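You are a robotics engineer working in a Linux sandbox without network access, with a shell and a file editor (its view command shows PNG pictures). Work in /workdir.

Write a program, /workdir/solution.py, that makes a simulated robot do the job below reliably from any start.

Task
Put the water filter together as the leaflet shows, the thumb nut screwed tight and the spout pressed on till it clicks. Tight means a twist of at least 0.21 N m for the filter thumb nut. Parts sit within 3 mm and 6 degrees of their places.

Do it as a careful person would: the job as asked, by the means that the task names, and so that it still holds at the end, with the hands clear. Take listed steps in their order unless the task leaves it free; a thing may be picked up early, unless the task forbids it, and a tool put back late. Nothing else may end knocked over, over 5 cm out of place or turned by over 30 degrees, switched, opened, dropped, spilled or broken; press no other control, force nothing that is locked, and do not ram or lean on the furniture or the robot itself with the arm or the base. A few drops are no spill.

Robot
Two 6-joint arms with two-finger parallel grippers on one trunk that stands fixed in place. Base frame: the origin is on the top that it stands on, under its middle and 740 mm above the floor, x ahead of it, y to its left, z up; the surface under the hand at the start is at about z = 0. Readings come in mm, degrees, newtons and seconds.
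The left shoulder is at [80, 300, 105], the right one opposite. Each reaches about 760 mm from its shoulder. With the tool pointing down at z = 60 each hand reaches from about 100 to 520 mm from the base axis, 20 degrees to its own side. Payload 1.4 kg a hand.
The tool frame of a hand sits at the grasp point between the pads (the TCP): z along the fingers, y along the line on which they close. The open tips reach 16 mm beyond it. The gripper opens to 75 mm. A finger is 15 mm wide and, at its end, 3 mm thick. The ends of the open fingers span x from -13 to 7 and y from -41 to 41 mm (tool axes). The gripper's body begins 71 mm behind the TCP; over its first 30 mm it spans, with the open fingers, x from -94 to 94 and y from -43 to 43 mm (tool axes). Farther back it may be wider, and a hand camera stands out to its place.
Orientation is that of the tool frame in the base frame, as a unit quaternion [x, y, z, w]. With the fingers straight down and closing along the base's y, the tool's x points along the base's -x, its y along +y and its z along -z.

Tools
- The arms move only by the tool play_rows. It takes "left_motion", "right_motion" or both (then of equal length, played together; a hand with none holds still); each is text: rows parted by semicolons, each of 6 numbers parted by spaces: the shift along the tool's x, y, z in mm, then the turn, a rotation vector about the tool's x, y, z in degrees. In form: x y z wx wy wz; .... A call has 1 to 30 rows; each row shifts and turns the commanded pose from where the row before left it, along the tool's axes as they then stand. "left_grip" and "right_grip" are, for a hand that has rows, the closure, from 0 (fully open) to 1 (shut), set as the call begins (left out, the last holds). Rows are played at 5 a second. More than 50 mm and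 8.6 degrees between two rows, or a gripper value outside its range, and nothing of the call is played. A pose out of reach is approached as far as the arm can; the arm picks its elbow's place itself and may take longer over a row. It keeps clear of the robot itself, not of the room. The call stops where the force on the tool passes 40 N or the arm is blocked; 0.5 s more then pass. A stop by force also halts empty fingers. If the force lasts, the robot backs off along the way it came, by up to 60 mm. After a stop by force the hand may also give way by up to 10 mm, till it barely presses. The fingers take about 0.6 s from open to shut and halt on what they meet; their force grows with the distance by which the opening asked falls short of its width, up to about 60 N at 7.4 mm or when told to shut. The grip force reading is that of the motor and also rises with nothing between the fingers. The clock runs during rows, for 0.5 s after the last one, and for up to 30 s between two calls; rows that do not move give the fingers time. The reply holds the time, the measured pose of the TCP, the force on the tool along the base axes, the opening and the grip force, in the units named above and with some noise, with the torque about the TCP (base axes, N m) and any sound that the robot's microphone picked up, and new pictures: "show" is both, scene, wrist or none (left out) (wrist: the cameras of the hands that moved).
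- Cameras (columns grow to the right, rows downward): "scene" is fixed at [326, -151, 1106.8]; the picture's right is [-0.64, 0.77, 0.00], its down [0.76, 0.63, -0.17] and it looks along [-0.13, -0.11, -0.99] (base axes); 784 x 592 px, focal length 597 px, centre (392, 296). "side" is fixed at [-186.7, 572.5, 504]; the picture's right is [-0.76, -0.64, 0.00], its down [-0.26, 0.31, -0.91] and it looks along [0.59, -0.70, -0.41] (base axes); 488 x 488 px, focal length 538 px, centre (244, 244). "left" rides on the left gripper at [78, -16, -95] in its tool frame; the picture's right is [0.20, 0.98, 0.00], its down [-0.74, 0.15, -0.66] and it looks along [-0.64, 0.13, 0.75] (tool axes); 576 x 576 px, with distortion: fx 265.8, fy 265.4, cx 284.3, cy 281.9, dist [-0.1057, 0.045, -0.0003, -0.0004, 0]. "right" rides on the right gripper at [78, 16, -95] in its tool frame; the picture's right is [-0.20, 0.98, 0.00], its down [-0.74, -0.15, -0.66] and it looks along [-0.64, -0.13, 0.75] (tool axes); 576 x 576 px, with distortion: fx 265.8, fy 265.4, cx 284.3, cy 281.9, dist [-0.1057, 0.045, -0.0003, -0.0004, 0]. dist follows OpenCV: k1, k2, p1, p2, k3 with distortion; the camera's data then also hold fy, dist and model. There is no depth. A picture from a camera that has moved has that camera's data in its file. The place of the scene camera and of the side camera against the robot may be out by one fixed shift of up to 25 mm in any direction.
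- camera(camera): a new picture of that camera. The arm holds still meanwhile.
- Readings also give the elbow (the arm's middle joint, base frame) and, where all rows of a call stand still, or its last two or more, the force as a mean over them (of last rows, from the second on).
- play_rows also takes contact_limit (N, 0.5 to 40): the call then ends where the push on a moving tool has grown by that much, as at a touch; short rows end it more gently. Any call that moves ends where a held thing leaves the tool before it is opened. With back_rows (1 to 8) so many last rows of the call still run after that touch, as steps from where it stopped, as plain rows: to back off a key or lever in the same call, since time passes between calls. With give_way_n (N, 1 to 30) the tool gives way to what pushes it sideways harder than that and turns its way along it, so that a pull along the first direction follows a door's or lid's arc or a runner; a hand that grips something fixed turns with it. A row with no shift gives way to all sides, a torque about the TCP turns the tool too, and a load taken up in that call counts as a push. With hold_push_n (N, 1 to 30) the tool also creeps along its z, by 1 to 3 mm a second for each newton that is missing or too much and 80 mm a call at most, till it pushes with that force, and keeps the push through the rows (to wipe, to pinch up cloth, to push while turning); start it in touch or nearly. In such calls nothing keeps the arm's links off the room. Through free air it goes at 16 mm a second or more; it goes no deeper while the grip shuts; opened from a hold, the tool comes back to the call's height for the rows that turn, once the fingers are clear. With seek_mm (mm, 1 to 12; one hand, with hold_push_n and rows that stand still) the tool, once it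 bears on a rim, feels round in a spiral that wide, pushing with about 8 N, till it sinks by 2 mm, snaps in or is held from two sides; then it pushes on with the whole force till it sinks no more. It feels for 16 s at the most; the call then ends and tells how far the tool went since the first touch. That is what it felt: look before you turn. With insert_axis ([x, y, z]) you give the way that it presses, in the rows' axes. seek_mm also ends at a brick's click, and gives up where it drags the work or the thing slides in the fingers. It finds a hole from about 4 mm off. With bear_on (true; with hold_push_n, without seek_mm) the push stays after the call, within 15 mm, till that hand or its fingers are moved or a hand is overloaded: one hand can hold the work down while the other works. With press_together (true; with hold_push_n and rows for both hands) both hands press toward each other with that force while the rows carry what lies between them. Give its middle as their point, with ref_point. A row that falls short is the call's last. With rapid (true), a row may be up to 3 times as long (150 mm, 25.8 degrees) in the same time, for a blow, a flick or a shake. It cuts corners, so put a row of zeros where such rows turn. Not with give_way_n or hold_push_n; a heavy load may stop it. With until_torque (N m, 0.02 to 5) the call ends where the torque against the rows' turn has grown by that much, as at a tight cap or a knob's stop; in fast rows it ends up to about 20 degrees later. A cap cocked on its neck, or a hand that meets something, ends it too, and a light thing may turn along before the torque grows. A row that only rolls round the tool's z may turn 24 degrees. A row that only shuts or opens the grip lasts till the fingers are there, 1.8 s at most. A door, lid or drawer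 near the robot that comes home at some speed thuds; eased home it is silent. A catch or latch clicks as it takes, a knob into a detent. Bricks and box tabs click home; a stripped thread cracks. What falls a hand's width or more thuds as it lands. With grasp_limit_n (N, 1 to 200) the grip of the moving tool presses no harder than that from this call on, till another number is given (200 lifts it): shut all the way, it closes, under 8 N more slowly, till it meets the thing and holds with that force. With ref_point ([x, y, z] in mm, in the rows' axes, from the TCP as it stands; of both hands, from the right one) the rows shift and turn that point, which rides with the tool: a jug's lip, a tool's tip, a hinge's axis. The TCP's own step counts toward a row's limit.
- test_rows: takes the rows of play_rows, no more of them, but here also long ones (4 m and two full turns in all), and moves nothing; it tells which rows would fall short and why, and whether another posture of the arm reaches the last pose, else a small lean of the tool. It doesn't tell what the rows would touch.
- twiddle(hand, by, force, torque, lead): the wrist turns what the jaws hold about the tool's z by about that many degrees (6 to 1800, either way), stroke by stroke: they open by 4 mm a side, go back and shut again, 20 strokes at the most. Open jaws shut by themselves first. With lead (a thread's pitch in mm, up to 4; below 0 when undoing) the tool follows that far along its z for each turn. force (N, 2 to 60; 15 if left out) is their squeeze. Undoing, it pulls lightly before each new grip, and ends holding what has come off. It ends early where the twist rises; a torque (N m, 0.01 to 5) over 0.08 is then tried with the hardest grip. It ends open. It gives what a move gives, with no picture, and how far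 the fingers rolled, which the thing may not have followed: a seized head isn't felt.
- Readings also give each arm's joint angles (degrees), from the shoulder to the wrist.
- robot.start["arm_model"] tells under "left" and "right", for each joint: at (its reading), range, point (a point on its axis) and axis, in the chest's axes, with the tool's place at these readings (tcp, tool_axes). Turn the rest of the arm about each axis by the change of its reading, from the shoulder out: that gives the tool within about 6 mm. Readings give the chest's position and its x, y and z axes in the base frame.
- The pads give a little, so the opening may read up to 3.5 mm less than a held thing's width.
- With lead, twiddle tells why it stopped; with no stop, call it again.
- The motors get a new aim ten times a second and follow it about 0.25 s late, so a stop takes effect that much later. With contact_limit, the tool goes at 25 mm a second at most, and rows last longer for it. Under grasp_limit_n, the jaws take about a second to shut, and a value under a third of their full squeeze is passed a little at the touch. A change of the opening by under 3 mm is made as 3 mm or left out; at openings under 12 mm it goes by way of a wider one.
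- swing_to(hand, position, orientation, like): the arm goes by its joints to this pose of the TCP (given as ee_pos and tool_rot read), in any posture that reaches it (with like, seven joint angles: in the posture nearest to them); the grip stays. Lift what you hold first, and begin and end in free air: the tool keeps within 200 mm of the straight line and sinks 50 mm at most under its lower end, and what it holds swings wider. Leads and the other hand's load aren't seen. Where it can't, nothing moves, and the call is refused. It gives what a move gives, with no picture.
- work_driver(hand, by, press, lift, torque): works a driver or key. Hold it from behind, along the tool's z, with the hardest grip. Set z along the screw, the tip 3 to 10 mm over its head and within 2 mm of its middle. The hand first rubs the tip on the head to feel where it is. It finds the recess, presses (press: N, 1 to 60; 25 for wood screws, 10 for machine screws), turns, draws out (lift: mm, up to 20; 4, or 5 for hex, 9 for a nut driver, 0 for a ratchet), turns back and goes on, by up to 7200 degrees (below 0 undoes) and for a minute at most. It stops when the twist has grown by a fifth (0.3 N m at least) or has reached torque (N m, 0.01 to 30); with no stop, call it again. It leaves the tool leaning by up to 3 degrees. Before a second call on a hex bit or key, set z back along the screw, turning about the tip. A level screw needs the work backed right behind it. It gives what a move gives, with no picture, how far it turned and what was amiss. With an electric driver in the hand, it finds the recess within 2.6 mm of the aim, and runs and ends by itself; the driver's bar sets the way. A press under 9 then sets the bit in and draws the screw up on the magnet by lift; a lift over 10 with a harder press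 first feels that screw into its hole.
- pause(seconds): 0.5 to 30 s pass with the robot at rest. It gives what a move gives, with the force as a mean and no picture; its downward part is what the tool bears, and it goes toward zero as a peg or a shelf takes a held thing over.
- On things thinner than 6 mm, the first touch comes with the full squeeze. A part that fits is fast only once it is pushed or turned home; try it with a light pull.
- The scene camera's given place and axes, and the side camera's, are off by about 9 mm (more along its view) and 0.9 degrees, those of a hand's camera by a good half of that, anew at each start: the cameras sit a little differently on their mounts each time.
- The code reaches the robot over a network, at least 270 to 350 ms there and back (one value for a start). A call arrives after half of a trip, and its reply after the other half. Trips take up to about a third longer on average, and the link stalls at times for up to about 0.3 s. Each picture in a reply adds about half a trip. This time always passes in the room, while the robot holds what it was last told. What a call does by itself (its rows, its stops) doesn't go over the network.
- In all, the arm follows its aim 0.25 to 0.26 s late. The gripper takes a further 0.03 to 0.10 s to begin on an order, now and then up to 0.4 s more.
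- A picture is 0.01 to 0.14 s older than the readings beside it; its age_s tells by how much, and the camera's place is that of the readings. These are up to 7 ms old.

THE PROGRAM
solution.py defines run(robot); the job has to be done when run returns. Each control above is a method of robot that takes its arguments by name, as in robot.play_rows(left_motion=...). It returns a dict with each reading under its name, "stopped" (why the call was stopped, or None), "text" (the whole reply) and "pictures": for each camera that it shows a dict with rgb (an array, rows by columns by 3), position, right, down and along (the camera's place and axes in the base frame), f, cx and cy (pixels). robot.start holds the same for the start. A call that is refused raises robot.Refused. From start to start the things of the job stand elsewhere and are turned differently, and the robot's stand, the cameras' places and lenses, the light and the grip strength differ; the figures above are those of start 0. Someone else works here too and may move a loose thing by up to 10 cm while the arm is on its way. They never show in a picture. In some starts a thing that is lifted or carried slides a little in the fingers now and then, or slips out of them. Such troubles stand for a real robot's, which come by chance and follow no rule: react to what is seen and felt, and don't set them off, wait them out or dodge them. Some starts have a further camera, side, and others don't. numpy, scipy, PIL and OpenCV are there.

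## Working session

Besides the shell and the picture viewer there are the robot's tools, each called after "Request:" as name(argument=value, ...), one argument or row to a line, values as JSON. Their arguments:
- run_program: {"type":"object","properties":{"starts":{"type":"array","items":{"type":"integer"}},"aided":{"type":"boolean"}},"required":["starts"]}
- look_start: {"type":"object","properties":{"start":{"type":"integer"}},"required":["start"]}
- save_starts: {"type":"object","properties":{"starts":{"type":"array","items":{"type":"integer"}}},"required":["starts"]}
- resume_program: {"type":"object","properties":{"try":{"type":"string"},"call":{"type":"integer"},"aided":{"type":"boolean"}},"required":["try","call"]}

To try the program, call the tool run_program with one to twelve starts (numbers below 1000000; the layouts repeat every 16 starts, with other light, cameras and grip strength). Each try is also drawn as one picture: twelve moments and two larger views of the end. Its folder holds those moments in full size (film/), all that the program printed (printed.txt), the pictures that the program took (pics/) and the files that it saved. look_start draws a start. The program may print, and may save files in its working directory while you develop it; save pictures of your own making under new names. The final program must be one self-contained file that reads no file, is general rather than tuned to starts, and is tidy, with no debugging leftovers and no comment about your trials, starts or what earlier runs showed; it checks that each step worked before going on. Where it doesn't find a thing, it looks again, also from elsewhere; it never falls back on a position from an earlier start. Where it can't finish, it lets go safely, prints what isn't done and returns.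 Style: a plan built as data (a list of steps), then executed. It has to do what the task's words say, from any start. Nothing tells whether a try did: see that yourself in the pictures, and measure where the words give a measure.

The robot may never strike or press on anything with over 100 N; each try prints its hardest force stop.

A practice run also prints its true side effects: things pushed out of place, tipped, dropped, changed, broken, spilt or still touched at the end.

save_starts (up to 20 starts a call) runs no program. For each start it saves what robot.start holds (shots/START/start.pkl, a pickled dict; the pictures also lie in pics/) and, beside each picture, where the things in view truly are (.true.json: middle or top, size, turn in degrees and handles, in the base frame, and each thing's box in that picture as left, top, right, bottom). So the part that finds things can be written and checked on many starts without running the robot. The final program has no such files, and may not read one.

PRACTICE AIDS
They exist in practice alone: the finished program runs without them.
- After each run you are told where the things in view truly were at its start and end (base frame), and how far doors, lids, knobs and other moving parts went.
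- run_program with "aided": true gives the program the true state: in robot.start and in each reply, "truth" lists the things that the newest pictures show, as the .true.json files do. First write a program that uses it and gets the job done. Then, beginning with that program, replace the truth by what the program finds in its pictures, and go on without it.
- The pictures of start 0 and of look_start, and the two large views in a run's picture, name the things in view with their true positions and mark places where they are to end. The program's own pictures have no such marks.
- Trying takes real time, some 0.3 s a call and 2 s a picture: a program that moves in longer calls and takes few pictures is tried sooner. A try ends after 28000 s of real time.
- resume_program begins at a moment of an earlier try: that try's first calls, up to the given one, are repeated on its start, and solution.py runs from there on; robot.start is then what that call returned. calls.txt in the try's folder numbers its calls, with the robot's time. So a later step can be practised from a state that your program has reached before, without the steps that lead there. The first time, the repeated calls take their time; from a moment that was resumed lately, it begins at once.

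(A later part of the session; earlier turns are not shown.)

View /workdir/runs/053_start137/film.png

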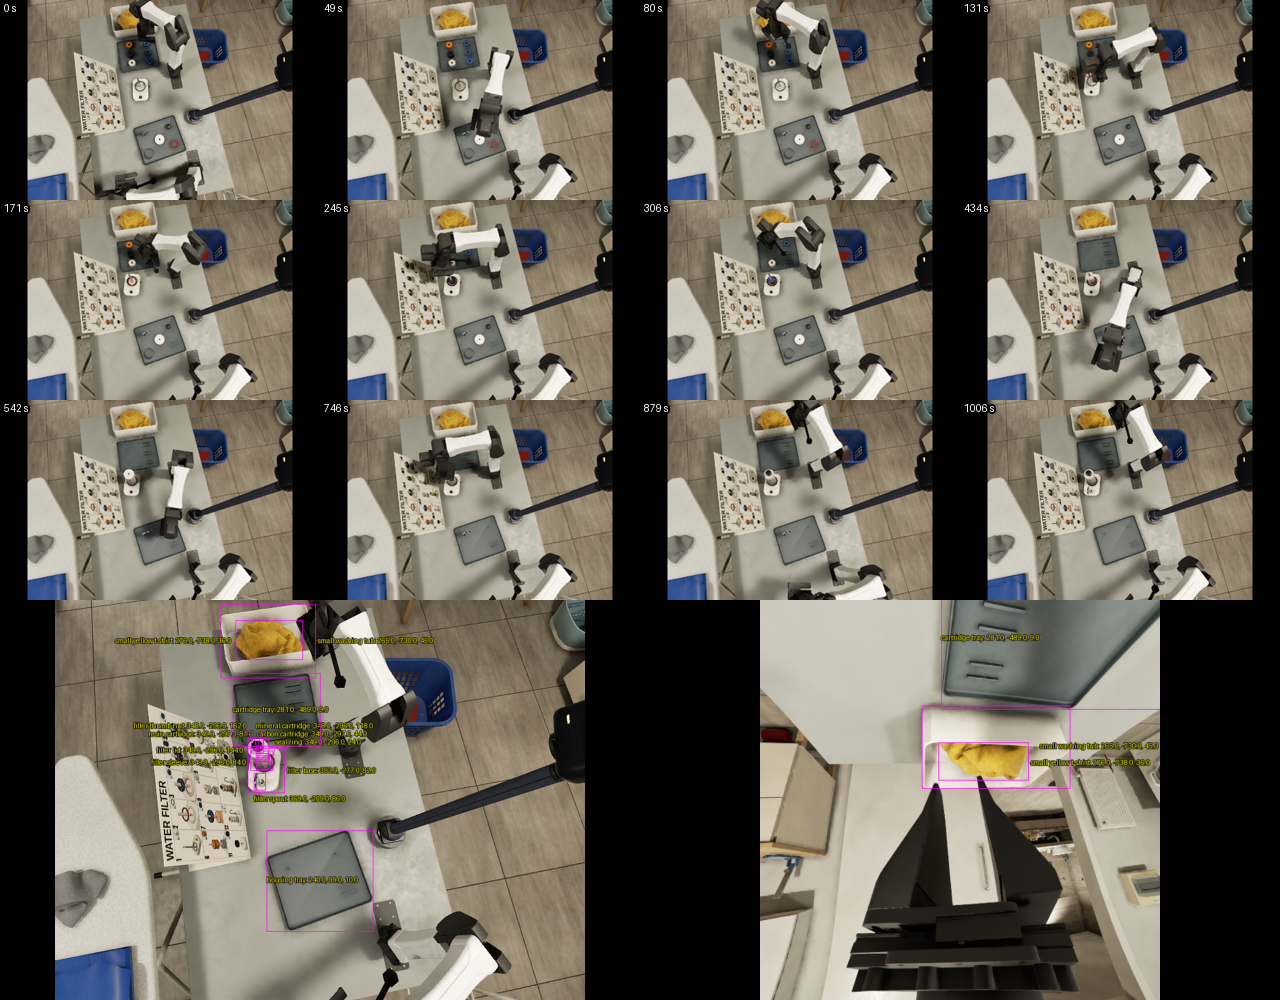

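View /workdir/runs/053_start134/film.png

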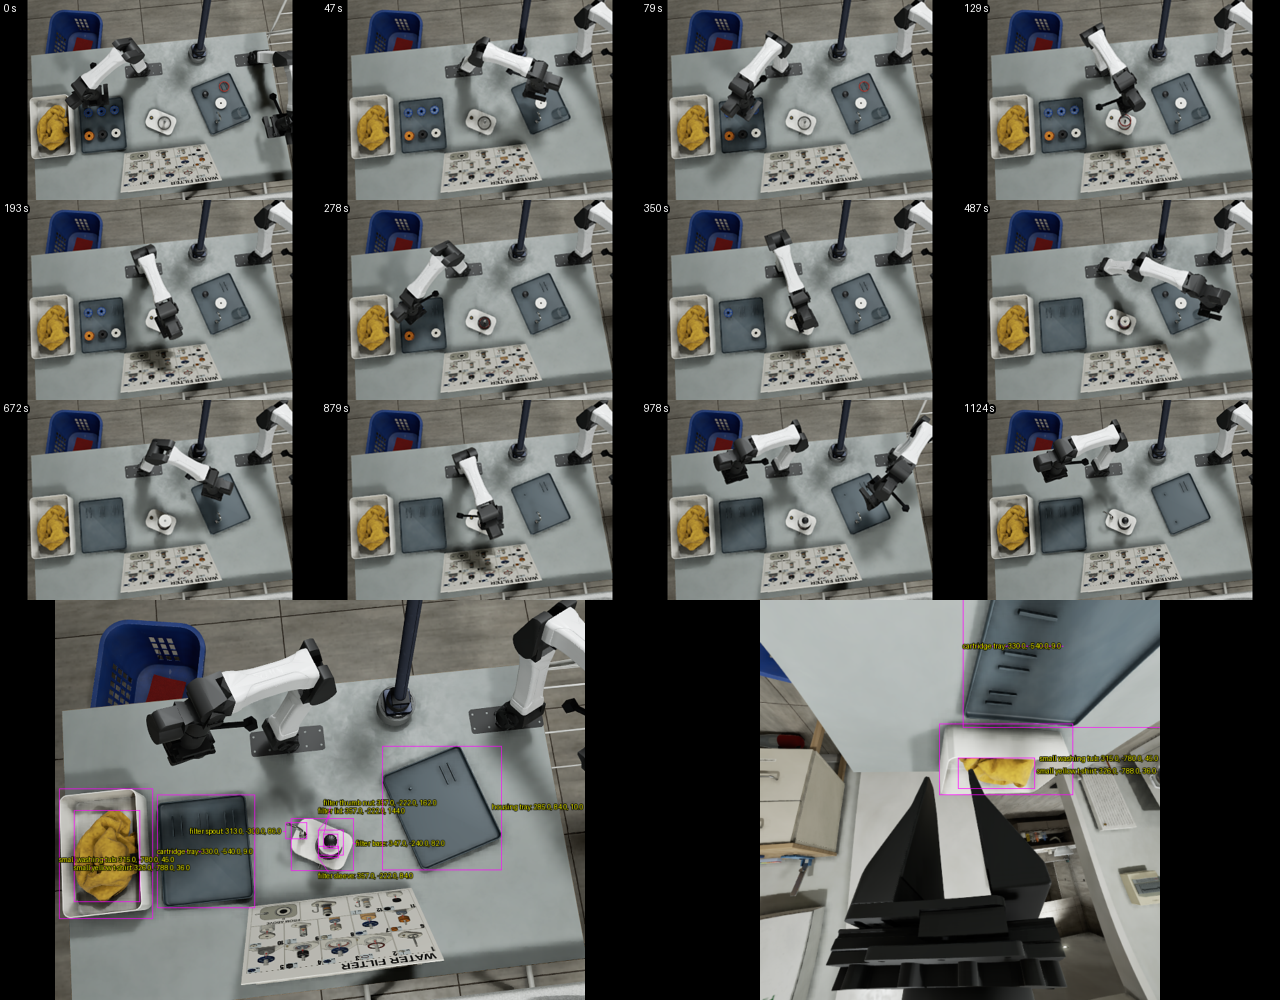

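Request:
run_program(
  starts=[142,143,144,146,147,148,149,151,156,158,159,162],
)

```text
start 142: the program ran to its end; ended at 1123 s after 426 calls; force stops 0; side effects: none; picture: runs/054_start142/film.png
truly, at the start (base frame, mm): filter base middle [286.0, -193.0, 82.0], turned -2.0 degrees; seal ring middle [154.0, 161.0, 15.0], turned -95.0 degrees; strainer disc middle [210.0, -422.0, 17.0], turned -90.0 degrees; carbon cartridge middle [330.0, -490.0, 21.0], turned -90.0 degrees; strainer disc middle [210.0, -490.0, 17.0], turned -90.0 degrees; resin cartridge middle [330.0, -558.0, 21.0], turned -90.0 degrees; strainer disc middle [210.0, -558.0, 17.0], turned -90.0 degrees; mineral cartridge middle [330.0, -422.0, 21.0], turned -90.0 degrees; filter sleeve middle [313.0, 148.0, 64.0], turned -95.0 degrees; filter lid middle [224.0, 100.0, 14.0], turned -95.0 degrees; filter thumb nut middle [144.0, 52.0, 16.0], turned -95.0 degrees; filter spout middle [281.0, 35.0, 66.0], turned 175.0 degrees; cartridge tray middle [280.0, -490.0, 9.0], turned -90.0 degrees; small washing tub middle [265.0, -730.0, 45.0], turned -90.0 degrees; small yellow t-shirt middle [276.0, -738.0, 36.0], its own corners (two of the hem, then the upper outer ends) [[251.0, -786.0, 5.0], [259.0, -718.0, 5.0], [244.0, -654.0, 5.0], [317.0, -783.0, 5.0]], the middle of its top edge [294.0, -678.0, 40.0], 19% lying open; housing tray middle [224.0, 100.0, 10.0], turned -95.0 degrees
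truly, at the end (base frame, mm): filter base middle [286.0, -193.0, 82.0], turned -2.0 degrees; seal ring middle [265.0, -192.0, 24.0], turned -153.0 degrees; strainer disc middle [266.0, -193.0, 26.0], turned -4.0 degrees; carbon cartridge middle [266.0, -193.0, 44.0], turned -30.0 degrees; strainer disc middle [265.0, -193.0, 62.0], turned -19.0 degrees; resin cartridge middle [266.0, -193.0, 81.0], turned -17.0 degrees; strainer disc middle [265.0, -193.0, 99.0], turned -2.0 degrees; mineral cartridge middle [265.0, -193.0, 118.0], turned -37.0 degrees; filter sleeve middle [266.0, -192.0, 84.0], turned -128.0 degrees; filter lid middle [265.0, -192.0, 144.0], turned -142.0 degrees; filter thumb nut middle [266.0, -193.0, 162.0], turned 158.0 degrees; filter spout middle [355.0, -195.0, 86.0], turned -1.0 degrees; cartridge tray middle [280.0, -490.0, 9.0], turned -90.0 degrees; small washing tub middle [265.0, -730.0, 45.0], turned -90.0 degrees; small yellow t-shirt middle [276.0, -738.0, 36.0], its own corners (two of the hem, then the upper outer ends) [[251.0, -786.0, 5.0], [259.0, -718.0, 5.0], [244.0, -654.0, 5.0], [317.0, -783.0, 5.0]], the middle of its top edge [294.0, -678.0, 40.0], 19% lying open; housing tray middle [224.0, 100.0, 10.0], turned -95.0 degrees
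The thumb nut is tight: 0.34 N m.
press the spout on: the spout does not show where it was
press the spout on: the spout does not show where it was
The water filter is assembled.

start 143: the program ran to its end; ended at 1172 s after 447 calls; force stops 0; side effects: none; picture: runs/054_start143/film.png
truly, at the start (base frame, mm): filter base middle [356.0, 71.0, 82.0], turned 15.0 degrees; seal ring middle [191.0, 411.0, 15.0], turned -90.0 degrees; strainer disc middle [260.0, -172.0, 17.0], turned -90.0 degrees; carbon cartridge middle [380.0, -240.0, 21.0], turned -90.0 degrees; strainer disc middle [260.0, -240.0, 17.0], turned -90.0 degrees; resin cartridge middle [380.0, -308.0, 21.0], turned -90.0 degrees; strainer disc middle [260.0, -308.0, 17.0], turned -90.0 degrees; mineral cartridge middle [380.0, -172.0, 21.0], turned -90.0 degrees; filter sleeve middle [351.0, 411.0, 64.0], turned -90.0 degrees; filter lid middle [267.0, 356.0, 14.0], turned -90.0 degrees; filter thumb nut middle [192.0, 301.0, 16.0], turned -90.0 degrees; filter spout middle [329.0, 296.0, 66.0], turned -180.0 degrees; cartridge tray middle [330.0, -240.0, 9.0], turned -90.0 degrees; housing tray middle [267.0, 356.0, 10.0], turned -90.0 degrees; small yellow t-shirt middle [326.0, -488.0, 36.0], its own corners (two of the hem, then the upper outer ends) [[301.0, -536.0, 5.0], [309.0, -468.0, 5.0], [294.0, -404.0, 5.0], [367.0, -533.0, 5.0]], the middle of its top edge [344.0, -428.0, 40.0], 19% lying open; small washing tub middle [315.0, -480.0, 45.0], turned -90.0 degrees
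truly, at the end (base frame, mm): filter base middle [356.0, 71.0, 82.0], turned 15.0 degrees; seal ring middle [337.0, 65.0, 24.0], turned -124.0 degrees; strainer disc middle [337.0, 65.0, 26.0], turned -57.0 degrees; carbon cartridge middle [337.0, 65.0, 44.0], turned -55.0 degrees; strainer disc middle [337.0, 65.0, 62.0], turned -62.0 degrees; resin cartridge middle [337.0, 65.0, 81.0], turned -33.0 degrees; strainer disc middle [337.0, 65.0, 99.0], turned 6.0 degrees; mineral cartridge middle [337.0, 65.0, 118.0], turned -76.0 degrees; filter sleeve middle [337.0, 65.0, 84.0], turned -153.0 degrees; filter lid middle [337.0, 65.0, 144.0], turned -154.0 degrees; filter thumb nut middle [337.0, 65.0, 162.0], turned 132.0 degrees; filter spout middle [423.0, 89.0, 86.0], turned 15.0 degrees; housing tray middle [267.0, 356.0, 10.0], turned -90.0 degrees; small yellow t-shirt middle [326.0, -488.0, 36.0], its own corners (two of the hem, then the upper outer ends) [[301.0, -536.0, 5.0], [309.0, -468.0, 5.0], [294.0, -404.0, 5.0], [367.0, -533.0, 5.0]], the middle of its top edge [344.0, -428.0, 40.0], 19% lying open; small washing tub middle [315.0, -480.0, 45.0], turned -90.0 degrees; cartridge tray middle [330.0, -240.0, 9.0], turned -90.0 degrees
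fit the carbon cartridge: the carbon cartridge does not show where it was
The thumb nut is tight: 0.28 N m.
The water filter is assembled.

start 144: the program ran to its end; ended at 1083 s after 425 calls; force stops 0; side effects: none; picture: runs/054_start144/film.png
truly, at the start (base frame, mm): filter base middle [348.0, -243.0, 82.0], turned -57.0 degrees; seal ring middle [220.0, 124.0, 15.0], turned -89.0 degrees; strainer disc middle [260.0, -472.0, 17.0], turned -90.0 degrees; carbon cartridge middle [380.0, -540.0, 21.0], turned -90.0 degrees; strainer disc middle [260.0, -540.0, 17.0], turned -90.0 degrees; resin cartridge middle [380.0, -608.0, 21.0], turned -90.0 degrees; strainer disc middle [260.0, -608.0, 17.0], turned -90.0 degrees; mineral cartridge middle [380.0, -472.0, 21.0], turned -90.0 degrees; filter sleeve middle [380.0, 127.0, 64.0], turned -89.0 degrees; filter lid middle [296.0, 70.0, 14.0], turned -89.0 degrees; filter thumb nut middle [222.0, 14.0, 16.0], turned -89.0 degrees; filter spout middle [360.0, 12.0, 66.0], turned -179.0 degrees; cartridge tray middle [330.0, -540.0, 9.0], turned -90.0 degrees; small washing tub middle [315.0, -780.0, 45.0], turned -90.0 degrees; small yellow t-shirt middle [326.0, -788.0, 36.0], its own corners (two of the hem, then the upper outer ends) [[301.0, -836.0, 5.0], [309.0, -768.0, 5.0], [294.0, -704.0, 5.0], [367.0, -833.0, 5.0]], the middle of its top edge [344.0, -728.0, 40.0], 19% lying open; housing tray middle [296.0, 70.0, 10.0], turned -89.0 degrees
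truly, at the end (base frame, mm): filter base middle [347.0, -243.0, 82.0], turned -58.0 degrees; seal ring middle [337.0, -226.0, 24.0], turned -137.0 degrees; strainer disc middle [336.0, -226.0, 26.0], turned -34.0 degrees; carbon cartridge middle [337.0, -226.0, 44.0], turned -36.0 degrees; strainer disc middle [336.0, -226.0, 62.0], turned -24.0 degrees; resin cartridge middle [336.0, -226.0, 81.0], turned -12.0 degrees; strainer disc middle [336.0, -226.0, 99.0], turned -14.0 degrees; mineral cartridge middle [336.0, -226.0, 118.0], turned -50.0 degrees; filter sleeve middle [336.0, -227.0, 84.0], turned -129.0 degrees; filter lid middle [335.0, -226.0, 144.0], turned -123.0 degrees; filter thumb nut middle [336.0, -226.0, 162.0], turned 151.0 degrees; filter spout middle [384.0, -302.0, 86.0], turned -57.0 degrees; cartridge tray middle [332.0, -539.0, 9.0], turned -90.0 degrees; housing tray middle [296.0, 71.0, 10.0], turned -89.0 degrees; small washing tub middle [315.0, -780.0, 45.0], turned -90.0 degrees; small yellow t-shirt middle [326.0, -788.0, 36.0], its own corners (two of the hem, then the upper outer ends) [[301.0, -836.0, 5.0], [309.0, -768.0, 5.0], [294.0, -704.0, 5.0], [367.0, -833.0, 5.0]], the middle of its top edge [344.0, -728.0, 40.0], 19% lying open
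fit the resin cartridge: the resin cartridge does not show where it was
fit the resin cartridge: the right arm was stopped (stopped in row 5 (right hand): the held thing left the tool; the commanded pose is now the measured one)
The thumb nut is tight: 0.40 N m.
The water filter is assembled.

start 146: the simulator could not run this start; take another

start 147: the program ran to its end; ended at 854 s after 287 calls; force stops 0; side effects: none; picture: runs/054_start147/film.png
truly, at the start (base frame, mm): filter base middle [326.0, 80.0, 82.0], turned 178.0 degrees; seal ring middle [206.0, 420.0, 15.0], turned -76.0 degrees; strainer disc middle [260.0, -172.0, 17.0], turned -90.0 degrees; carbon cartridge middle [380.0, -240.0, 21.0], turned -90.0 degrees; strainer disc middle [260.0, -240.0, 17.0], turned -90.0 degrees; resin cartridge middle [380.0, -308.0, 21.0], turned -90.0 degrees; strainer disc middle [260.0, -308.0, 17.0], turned -90.0 degrees; mineral cartridge middle [380.0, -172.0, 21.0], turned -90.0 degrees; filter sleeve middle [361.0, 457.0, 64.0], turned -76.0 degrees; filter lid middle [291.0, 384.0, 14.0], turned -76.0 degrees; filter thumb nut middle [231.0, 313.0, 16.0], turned -76.0 degrees; filter spout middle [366.0, 340.0, 66.0], turned -166.0 degrees; cartridge tray middle [330.0, -240.0, 9.0], turned -90.0 degrees; housing tray middle [291.0, 384.0, 10.0], turned -76.0 degrees; filter leaflet middle [569.0, 158.0, 133.0], turned -90.0 degrees; small yellow t-shirt middle [326.0, -488.0, 36.0], its own corners (two of the hem, then the upper outer ends) [[301.0, -536.0, 5.0], [309.0, -468.0, 5.0], [294.0, -404.0, 5.0], [367.0, -533.0, 5.0]], the middle of its top edge [344.0, -428.0, 40.0], 19% lying open
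truly, at the end (base frame, mm): filter base middle [326.0, 80.0, 82.0], turned 178.0 degrees; seal ring middle [346.0, 79.0, 24.0], turned -129.0 degrees; strainer disc middle [346.0, 79.0, 25.0], turned -60.0 degrees; carbon cartridge middle [346.0, 79.0, 44.0], turned -50.0 degrees; strainer disc middle [346.0, 79.0, 62.0], turned -55.0 degrees; resin cartridge middle [346.0, 79.0, 81.0], turned -36.0 degrees; strainer disc middle [346.0, 79.0, 99.0], turned 0.0 degrees; mineral cartridge middle [346.0, 78.0, 118.0], turned -74.0 degrees; filter sleeve middle [345.0, 78.0, 84.0], turned -143.0 degrees; filter lid middle [346.0, 78.0, 144.0], turned -113.0 degrees; filter thumb nut middle [338.0, 82.0, 168.0], turned -137.0 degrees; filter spout middle [366.0, 340.0, 66.0], turned -166.0 degrees; housing tray middle [292.0, 383.0, 10.0], turned -76.0 degrees; small yellow t-shirt middle [326.0, -488.0, 36.0], its own corners (two of the hem, then the upper outer ends) [[301.0, -536.0, 5.0], [309.0, -468.0, 5.0], [294.0, -404.0, 5.0], [367.0, -533.0, 5.0]], the middle of its top edge [344.0, -428.0, 40.0], 19% lying open; small washing tub middle [315.0, -480.0, 45.0], turned -90.0 degrees; cartridge tray middle [330.0, -240.0, 9.0], turned -90.0 degrees
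set the thumb nut on the rod: the nut is not on its pin
set the thumb nut on the rod: the nut does not show where it was
set the thumb nut on the rod: the nut does not show where it was
Stopped: no hand can get at the nut. Not done: set the thumb nut on the rod; run the thumb nut down; screw the thumb nut tight; set the spout on its nipple; press the spout on; take the hands clear.

start 148: the program ran to its end; ended at 1079 s after 414 calls; force stops 0; side effects: none; picture: runs/054_start148/film.png
truly, at the start (base frame, mm): filter base middle [285.0, -258.0, 82.0], turned -4.0 degrees; seal ring middle [138.0, 109.0, 15.0], turned -73.0 degrees; strainer disc middle [210.0, -472.0, 17.0], turned -90.0 degrees; carbon cartridge middle [330.0, -540.0, 21.0], turned -90.0 degrees; strainer disc middle [210.0, -540.0, 17.0], turned -90.0 degrees; resin cartridge middle [330.0, -608.0, 21.0], turned -90.0 degrees; strainer disc middle [210.0, -608.0, 17.0], turned -90.0 degrees; mineral cartridge middle [330.0, -472.0, 21.0], turned -90.0 degrees; filter sleeve middle [291.0, 156.0, 64.0], turned -73.0 degrees; filter lid middle [225.0, 79.0, 14.0], turned -73.0 degrees; filter thumb nut middle [170.0, 4.0, 16.0], turned -73.0 degrees; filter spout middle [303.0, 40.0, 66.0], turned -163.0 degrees; filter leaflet middle [535.0, -339.0, 133.0], turned -88.0 degrees; housing tray middle [225.0, 79.0, 10.0], turned -73.0 degrees; cartridge tray middle [280.0, -540.0, 9.0], turned -90.0 degrees
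truly, at the end (base frame, mm): filter base middle [285.0, -257.0, 82.0], turned -5.0 degrees; seal ring middle [265.0, -256.0, 24.0], turned -140.0 degrees; strainer disc middle [264.0, -255.0, 26.0], turned -34.0 degrees; carbon cartridge middle [265.0, -255.0, 44.0], turned -34.0 degrees; strainer disc middle [265.0, -255.0, 62.0], turned -21.0 degrees; resin cartridge middle [264.0, -256.0, 81.0], turned -24.0 degrees; strainer disc middle [265.0, -255.0, 99.0], turned -15.0 degrees; mineral cartridge middle [265.0, -255.0, 118.0], turned -47.0 degrees; filter sleeve middle [264.0, -256.0, 84.0], turned -128.0 degrees; filter lid middle [265.0, -256.0, 144.0], turned -133.0 degrees; filter thumb nut middle [265.0, -256.0, 162.0], turned 172.0 degrees; filter spout middle [354.0, -264.0, 86.0], turned -5.0 degrees; cartridge tray middle [280.0, -539.0, 9.0], turned -90.0 degrees; orange flannel middle [-20.0, 652.0, 234.0], its own corners [[-24.0, 789.0, 144.0], [-30.0, 525.0, 144.0], [-19.0, 525.0, 149.0], [-11.0, 782.0, 149.0]], 8% lying open; small washing tub middle [265.0, -780.0, 45.0], turned -90.0 degrees; small yellow t-shirt middle [276.0, -788.0, 36.0], its own corners (two of the hem, then the upper outer ends) [[251.0, -836.0, 5.0], [259.0, -768.0, 5.0], [244.0, -704.0, 5.0], [317.0, -833.0, 5.0]], the middle of its top edge [294.0, -728.0, 40.0], 19% lying open
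fit the resin cartridge: the resin cartridge does not show where it was
The thumb nut is tight: 0.31 N m.
The water filter is assembled.

start 149: the program ran to its end; ended at 1008 s after 391 calls; force stops 0; side effects: none; picture: runs/054_start149/film.png
truly, at the start (base frame, mm): filter base middle [300.0, -262.0, 82.0], turned -20.0 degrees; seal ring middle [192.0, 183.0, 15.0], turned -82.0 degrees; strainer disc middle [210.0, -422.0, 17.0], turned -90.0 degrees; carbon cartridge middle [330.0, -490.0, 21.0], turned -90.0 degrees; strainer disc middle [210.0, -490.0, 17.0], turned -90.0 degrees; resin cartridge middle [330.0, -558.0, 21.0], turned -90.0 degrees; strainer disc middle [210.0, -558.0, 17.0], turned -90.0 degrees; mineral cartridge middle [330.0, -422.0, 21.0], turned -90.0 degrees; filter sleeve middle [351.0, 204.0, 64.0], turned -82.0 degrees; filter lid middle [274.0, 139.0, 14.0], turned -82.0 degrees; filter thumb nut middle [207.0, 74.0, 16.0], turned -82.0 degrees; filter spout middle [344.0, 88.0, 66.0], turned -172.0 degrees; small washing tub middle [265.0, -730.0, 45.0], turned -90.0 degrees; small yellow t-shirt middle [276.0, -738.0, 36.0], its own corners (two of the hem, then the upper outer ends) [[251.0, -786.0, 5.0], [259.0, -718.0, 5.0], [244.0, -654.0, 5.0], [317.0, -783.0, 5.0]], the middle of its top edge [294.0, -678.0, 40.0], 19% lying open; cartridge tray middle [280.0, -490.0, 9.0], turned -90.0 degrees; housing tray middle [274.0, 139.0, 10.0], turned -82.0 degrees
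truly, at the end (base frame, mm): filter base middle [300.0, -262.0, 82.0], turned -20.0 degrees; seal ring middle [281.0, -256.0, 24.0], turned -148.0 degrees; strainer disc middle [281.0, -255.0, 26.0], turned -18.0 degrees; carbon cartridge middle [281.0, -256.0, 44.0], turned -40.0 degrees; strainer disc middle [281.0, -255.0, 62.0], turned -27.0 degrees; strainer disc middle [280.0, -255.0, 99.0], turned -17.0 degrees; mineral cartridge middle [280.0, -255.0, 118.0], turned -52.0 degrees; filter sleeve middle [281.0, -255.0, 84.0], turned -148.0 degrees; filter lid middle [281.0, -255.0, 144.0], turned -159.0 degrees; filter thumb nut middle [281.0, -255.0, 162.0], turned 157.0 degrees; filter spout middle [365.0, -286.0, 86.0], turned -19.0 degrees; cartridge tray middle [280.0, -490.0, 9.0], turned -90.0 degrees; housing tray middle [274.0, 139.0, 10.0], turned -82.0 degrees; small washing tub middle [265.0, -730.0, 45.0], turned -90.0 degrees; small yellow t-shirt middle [276.0, -738.0, 36.0], its own corners (two of the hem, then the upper outer ends) [[251.0, -786.0, 5.0], [259.0, -718.0, 5.0], [244.0, -654.0, 5.0], [317.0, -783.0, 5.0]], the middle of its top edge [294.0, -678.0, 40.0], 19% lying open; orange flannel middle [-20.0, 702.0, 234.0], its own corners [[-24.0, 839.0, 144.0], [-30.0, 575.0, 144.0], [-19.0, 575.0, 149.0], [-11.0, 832.0, 149.0]], 8% lying open
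The thumb nut is tight: 0.34 N m.
The water filter is assembled.

start 151: the program ran to its end; ended at 1084 s after 396 calls; force stops 0; side effects: none; picture: runs/054_start151/film.png
truly, at the start (base frame, mm): filter base middle [266.0, 103.0, 82.0], turned 78.0 degrees; seal ring middle [243.0, 445.0, 15.0], turned -96.0 degrees; strainer disc middle [260.0, -172.0, 17.0], turned -90.0 degrees; carbon cartridge middle [380.0, -240.0, 21.0], turned -90.0 degrees; strainer disc middle [260.0, -240.0, 17.0], turned -90.0 degrees; resin cartridge middle [380.0, -308.0, 21.0], turned -90.0 degrees; strainer disc middle [260.0, -308.0, 17.0], turned -90.0 degrees; mineral cartridge middle [380.0, -172.0, 21.0], turned -90.0 degrees; filter sleeve middle [402.0, 427.0, 64.0], turned -96.0 degrees; filter lid middle [311.0, 382.0, 14.0], turned -96.0 degrees; filter thumb nut middle [230.0, 335.0, 16.0], turned -96.0 degrees; filter spout middle [366.0, 315.0, 66.0], turned 174.0 degrees; cartridge tray middle [330.0, -240.0, 9.0], turned -90.0 degrees; housing tray middle [311.0, 382.0, 10.0], turned -96.0 degrees; small yellow t-shirt middle [326.0, -488.0, 36.0], its own corners (two of the hem, then the upper outer ends) [[301.0, -536.0, 5.0], [309.0, -468.0, 5.0], [294.0, -404.0, 5.0], [367.0, -533.0, 5.0]], the middle of its top edge [344.0, -428.0, 40.0], 19% lying open; small washing tub middle [315.0, -480.0, 45.0], turned -90.0 degrees
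truly, at the end (base frame, mm): filter base middle [266.0, 103.0, 82.0], turned 77.0 degrees; seal ring middle [261.0, 83.0, 24.0], turned 146.0 degrees; strainer disc middle [262.0, 84.0, 26.0], turned -70.0 degrees; carbon cartridge middle [262.0, 84.0, 44.0], turned -29.0 degrees; strainer disc middle [262.0, 84.0, 62.0], turned -67.0 degrees; resin cartridge middle [261.0, 84.0, 81.0], turned -19.0 degrees; strainer disc middle [261.0, 84.0, 99.0], turned 19.0 degrees; mineral cartridge middle [261.0, 84.0, 118.0], turned -49.0 degrees; filter sleeve middle [261.0, 83.0, 84.0], turned -169.0 degrees; filter lid middle [262.0, 83.0, 144.0], turned 177.0 degrees; filter thumb nut middle [261.0, 84.0, 162.0], turned 121.0 degrees; filter spout middle [281.0, 171.0, 86.0], turned 77.0 degrees; housing tray middle [311.0, 382.0, 10.0], turned -96.0 degrees; small yellow t-shirt middle [326.0, -488.0, 36.0], its own corners (two of the hem, then the upper outer ends) [[301.0, -536.0, 5.0], [309.0, -468.0, 5.0], [294.0, -404.0, 5.0], [367.0, -533.0, 5.0]], the middle of its top edge [344.0, -428.0, 40.0], 19% lying open; small washing tub middle [315.0, -480.0, 45.0], turned -90.0 degrees; cartridge tray middle [330.0, -240.0, 9.0], turned -90.0 degrees
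The thumb nut is tight: 0.31 N m.
The water filter is assembled.

start 156: the simulator could not run this start; take another

start 158: the program ran to its end; ended at 1114 s after 429 calls; force stops 0; side effects: none; picture: runs/054_start158/film.png
truly, at the start (base frame, mm): filter base middle [286.0, -193.0, 82.0], turned -2.0 degrees; seal ring middle [154.0, 161.0, 15.0], turned -95.0 degrees; strainer disc middle [210.0, -422.0, 17.0], turned -90.0 degrees; carbon cartridge middle [330.0, -490.0, 21.0], turned -90.0 degrees; strainer disc middle [210.0, -490.0, 17.0], turned -90.0 degrees; resin cartridge middle [330.0, -558.0, 21.0], turned -90.0 degrees; strainer disc middle [210.0, -558.0, 17.0], turned -90.0 degrees; mineral cartridge middle [330.0, -422.0, 21.0], turned -90.0 degrees; filter sleeve middle [313.0, 148.0, 64.0], turned -95.0 degrees; filter lid middle [224.0, 100.0, 14.0], turned -95.0 degrees; filter thumb nut middle [144.0, 52.0, 16.0], turned -95.0 degrees; filter spout middle [281.0, 35.0, 66.0], turned 175.0 degrees; cartridge tray middle [280.0, -490.0, 9.0], turned -90.0 degrees; small washing tub middle [265.0, -730.0, 45.0], turned -90.0 degrees; small yellow t-shirt middle [276.0, -738.0, 36.0], its own corners (two of the hem, then the upper outer ends) [[251.0, -786.0, 5.0], [259.0, -718.0, 5.0], [244.0, -654.0, 5.0], [317.0, -783.0, 5.0]], the middle of its top edge [294.0, -678.0, 40.0], 19% lying open; housing tray middle [224.0, 100.0, 10.0], turned -95.0 degrees
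truly, at the end (base frame, mm): filter base middle [285.0, -194.0, 82.0], turned -1.0 degrees; seal ring middle [266.0, -193.0, 24.0], turned -63.0 degrees; strainer disc middle [265.0, -193.0, 26.0], turned -4.0 degrees; carbon cartridge middle [266.0, -193.0, 44.0], turned -18.0 degrees; strainer disc middle [266.0, -193.0, 62.0], turned -2.0 degrees; resin cartridge middle [265.0, -193.0, 81.0], turned -17.0 degrees; strainer disc middle [266.0, -193.0, 99.0], turned 13.0 degrees; mineral cartridge middle [266.0, -193.0, 118.0], turned -36.0 degrees; filter sleeve middle [266.0, -193.0, 84.0], turned -126.0 degrees; filter lid middle [266.0, -193.0, 144.0], turned -141.0 degrees; filter thumb nut middle [265.0, -193.0, 162.0], turned 157.0 degrees; filter spout middle [355.0, -196.0, 86.0], turned -2.0 degrees; cartridge tray middle [280.0, -490.0, 9.0], turned -90.0 degrees; small washing tub middle [265.0, -730.0, 45.0], turned -90.0 degrees; small yellow t-shirt middle [276.0, -738.0, 36.0], its own corners (two of the hem, then the upper outer ends) [[251.0, -786.0, 5.0], [259.0, -718.0, 5.0], [244.0, -654.0, 5.0], [317.0, -783.0, 5.0]], the middle of its top edge [294.0, -678.0, 40.0], 19% lying open; housing tray middle [224.0, 100.0, 10.0], turned -95.0 degrees
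fit the carbon cartridge: the right arm was stopped (stopped in row 5 (right hand): the held thing left the tool; the commanded pose is now the measured one)
fit the carbon cartridge: the carbon cartridge does not show where it was
The thumb nut is tight: 0.32 N m.
The water filter is assembled.

start 159: the program ran to its end; ended at 1216 s after 449 calls; force stops 0; side effects: none; picture: runs/054_start159/film.png
truly, at the start (base frame, mm): filter base middle [356.0, 71.0, 82.0], turned 15.0 degrees; seal ring middle [191.0, 411.0, 15.0], turned -90.0 degrees; strainer disc middle [260.0, -172.0, 17.0], turned -90.0 degrees; carbon cartridge middle [380.0, -240.0, 21.0], turned -90.0 degrees; strainer disc middle [260.0, -240.0, 17.0], turned -90.0 degrees; resin cartridge middle [380.0, -308.0, 21.0], turned -90.0 degrees; strainer disc middle [260.0, -308.0, 17.0], turned -90.0 degrees; mineral cartridge middle [380.0, -172.0, 21.0], turned -90.0 degrees; filter sleeve middle [351.0, 411.0, 64.0], turned -90.0 degrees; filter lid middle [267.0, 356.0, 14.0], turned -90.0 degrees; filter thumb nut middle [192.0, 301.0, 16.0], turned -90.0 degrees; filter spout middle [329.0, 296.0, 66.0], turned -180.0 degrees; cartridge tray middle [330.0, -240.0, 9.0], turned -90.0 degrees; housing tray middle [267.0, 356.0, 10.0], turned -90.0 degrees; small yellow t-shirt middle [326.0, -488.0, 36.0], its own corners (two of the hem, then the upper outer ends) [[301.0, -536.0, 5.0], [309.0, -468.0, 5.0], [294.0, -404.0, 5.0], [367.0, -533.0, 5.0]], the middle of its top edge [344.0, -428.0, 40.0], 19% lying open; small washing tub middle [315.0, -480.0, 45.0], turned -90.0 degrees
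truly, at the end (base frame, mm): filter base middle [356.0, 71.0, 82.0], turned 15.0 degrees; seal ring middle [336.0, 65.0, 24.0], turned -140.0 degrees; strainer disc middle [337.0, 66.0, 26.0], turned -60.0 degrees; carbon cartridge middle [337.0, 66.0, 44.0], turned -49.0 degrees; strainer disc middle [337.0, 66.0, 62.0], turned -59.0 degrees; resin cartridge middle [337.0, 66.0, 81.0], turned -36.0 degrees; strainer disc middle [337.0, 66.0, 99.0], turned 8.0 degrees; mineral cartridge middle [337.0, 65.0, 118.0], turned -75.0 degrees; filter sleeve middle [336.0, 66.0, 84.0], turned -153.0 degrees; filter lid middle [337.0, 65.0, 144.0], turned 166.0 degrees; filter thumb nut middle [337.0, 66.0, 162.0], turned 138.0 degrees; filter spout middle [423.0, 89.0, 86.0], turned 14.0 degrees; housing tray middle [267.0, 356.0, 10.0], turned -90.0 degrees; small yellow t-shirt middle [326.0, -488.0, 36.0], its own corners (two of the hem, then the upper outer ends) [[301.0, -536.0, 5.0], [309.0, -468.0, 5.0], [294.0, -404.0, 5.0], [367.0, -533.0, 5.0]], the middle of its top edge [344.0, -428.0, 40.0], 19% lying open; small washing tub middle [315.0, -480.0, 45.0], turned -90.0 degrees; cartridge tray middle [330.0, -240.0, 9.0], turned -90.0 degrees
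The thumb nut is tight: 0.31 N m.
set the spout on its nipple: the left arm was stopped (stopped in row 6 (left hand): the held thing left the tool; the commanded pose is now the measured one)
The water filter is assembled.

start 162: the simulator could not run this start; take another
```

```bash
cd /workdir; ls runs/054_start147 runs/054_start147/pics | tail -40 | tr '\n' ' '; echo; grep -n "grip" runs/054_start147/calls.txt | cut -c1-60 | tail -14; sed -n 3p runs/054_start147/calls.txt | cut -c1-200
```

```text
266_left.json 266_left.png 268_left.json 268_left.png 270_left.json 270_left.png 274_left.json 274_left.png 276_left.json 276_left.png 279_left.json 279_left.png 282_left.json 282_left.png 285_left.json 285_left.png 287_left.json 287_left.png 291_left.json 291_left.png 296_right.json 296_right.png 302_left.json 302_left.png 304_left.json 304_left.png 305_left.json 305_left.png 312_right.json 312_right.png 318_left.json 318_left.png 321_left.json 321_left.png 322_left.json 322_left.png 328_left.json 328_left.png 331_left.json 331_left.png 
3 9.5 s play_rows
```

```bash
cd /workdir && ls runs/054_start147/pics/*.png | tail -36 | xargs -n1 basename | tr '\n' ' '; python3 - <<'EOF'
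import cv2,glob,numpy as np
fs=sorted(glob.glob('/workdir/runs/054_start147/pics/*.png'))[-36:-20]
ims=[]
for f in fs:
    im=cv2.imread(f)
    if 'scene' in f: im=cv2.resize(im,(300,300))
    else: im=cv2.resize(im[::-1,::-1][130:430,140:440],(300,300))
    im=im.copy();cv2.putText(im,f.split('/')[-1][:5],(4,16),0,.55,(0,255,255),2);ims.append(im)
cv2.imwrite('/workdir/v/a.png',np.vstack([np.hstack(ims[i:i+4]) for i in range(0,16,4)]))
EOF
```

```text
218_left.png 223_left.png 226_left.png 228_left.png 232_left.png 234_left.png 236_left.png 239_left.png 244_left.png 246_left.png 248_left.png 251_left.png 255_left.png 257_left.png 259_left.png 261_left.png 266_left.png 268_left.png 270_left.png 274_left.png 276_left.png 279_left.png 282_left.png 285_left.png 287_left.png 291_left.png 296_right.png 302_left.png 304_left.png 305_left.png 312_right.png 318_left.png 321_left.png 322_left.png 328_left.png 331_left.png 
```

View /workdir/v/a.png

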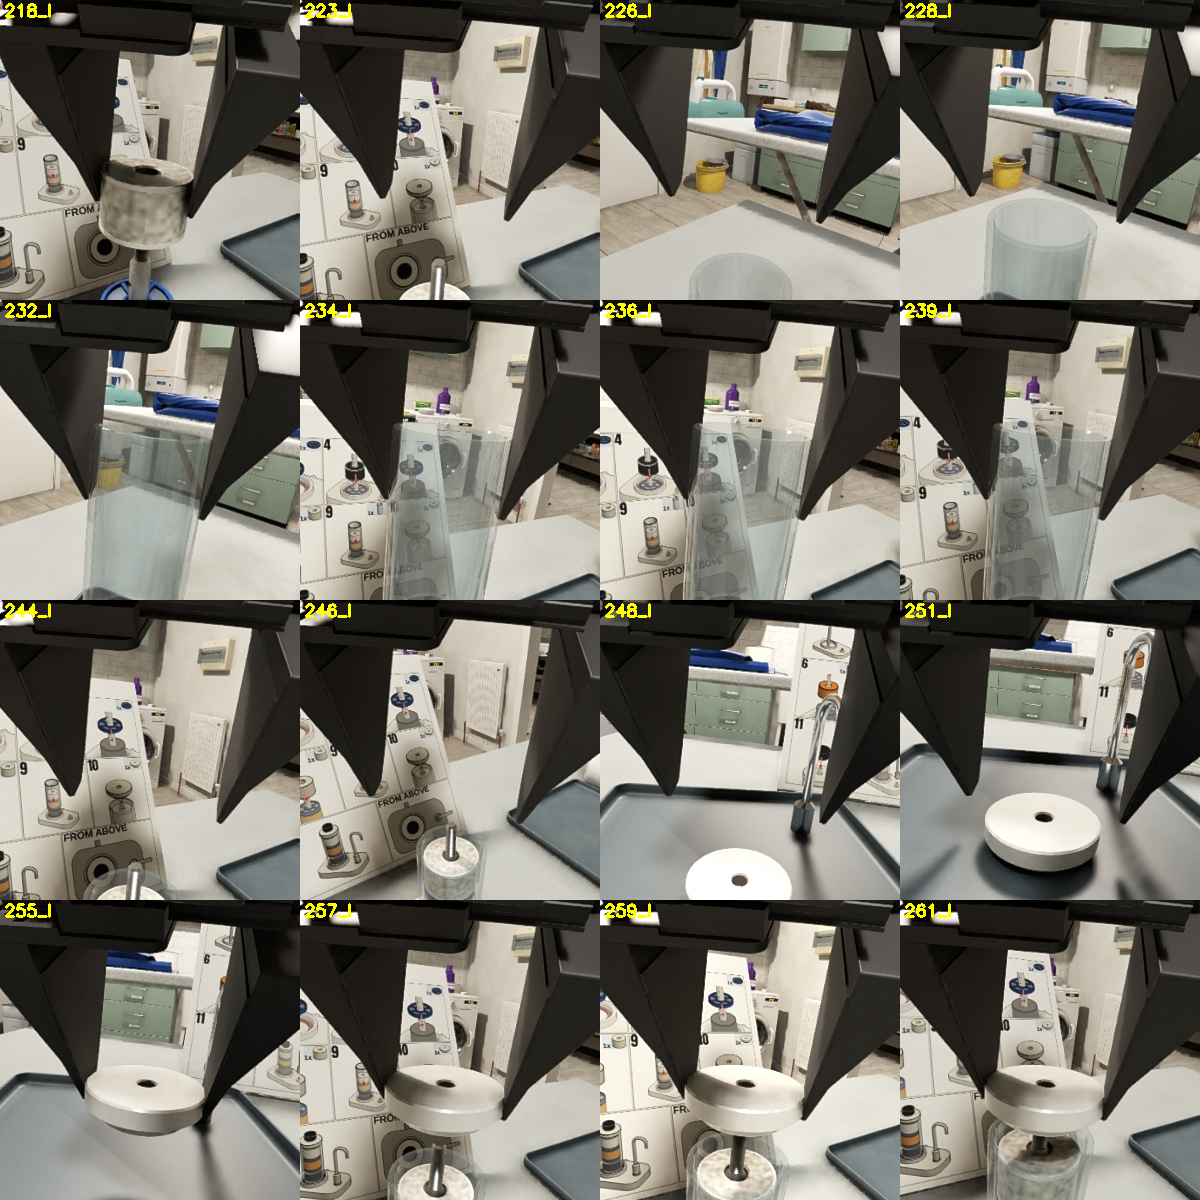

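```bash
cd /workdir && cmp solution.py old/final_c.py && echo same && wc -l solution.py && ls runs/054_start147 && cat runs/054_start147/printed.txt && ls runs/054_start147/pics | tail -60 | tr '\n' ' '
```

```text
same
2109 solution.py
calls.txt
film
film.png
pics
printed.txt
solution.py
set the thumb nut on the rod: the nut is not on its pin
set the thumb nut on the rod: the nut does not show where it was
set the thumb nut on the rod: the nut does not show where it was
Stopped: no hand can get at the nut. Not done: set the thumb nut on the rod; run the thumb nut down; screw the thumb nut tight; set the spout on its nipple; press the spout on; take the hands clear.
236_left.json 236_left.png 239_left.json 239_left.png 244_left.json 244_left.png 246_left.json 246_left.png 248_left.json 248_left.png 251_left.json 251_left.png 255_left.json 255_left.png 257_left.json 257_left.png 259_left.json 259_left.png 261_left.json 261_left.png 266_left.json 266_left.png 268_left.json 268_left.png 270_left.json 270_left.png 274_left.json 274_left.png 276_left.json 276_left.png 279_left.json 279_left.png 282_left.json 282_left.png 285_left.json 285_left.png 287_left.json 287_left.png 291_left.json 291_left.png 296_right.json 296_right.png 302_left.json 302_left.png 304_left.json 304_left.png 305_left.json 305_left.png 312_right.json 312_right.png 318_left.json 318_left.png 321_left.json 321_left.png 322_left.json 322_left.png 328_left.json 328_left.png 331_left.json 331_left.png 
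```

```bash
cd /workdir && sed -n '255,335p' runs/054_start147/calls.txt | cut -c1-220
```

```text
255 710.8 s play_rows
256 711.9 s play_rows
257 718.2 s play_rows
258 719.3 s play_rows
259 721.1 s play_rows
260 723.5 s play_rows
261 727.1 s play_rows
262 729.0 s play_rows
263 733.8 s play_rows
264 740.0 s play_rows
265 743.9 s play_rows
266 745.0 s play_rows
267 752.1 s play_rows
268 756.4 s play_rows
269 762.6 s play_rows
270 765.7 s play_rows
271 766.8 s play_rows
272 774.7 s play_rows
273 777.4 s play_rows
274 778.5 s play_rows
275 780.4 s play_rows
276 782.9 s play_rows
277 786.2 s play_rows
278 787.6 s play_rows
279 794.0 s play_rows
280 795.1 s play_rows
281 802.7 s play_rows
282 809.3 s play_rows
283 810.4 s play_rows
284 842.5 s play_rows
285 844.6 s play_rows
286 850.9 s play_rows
287 853.9 s play_rows
```

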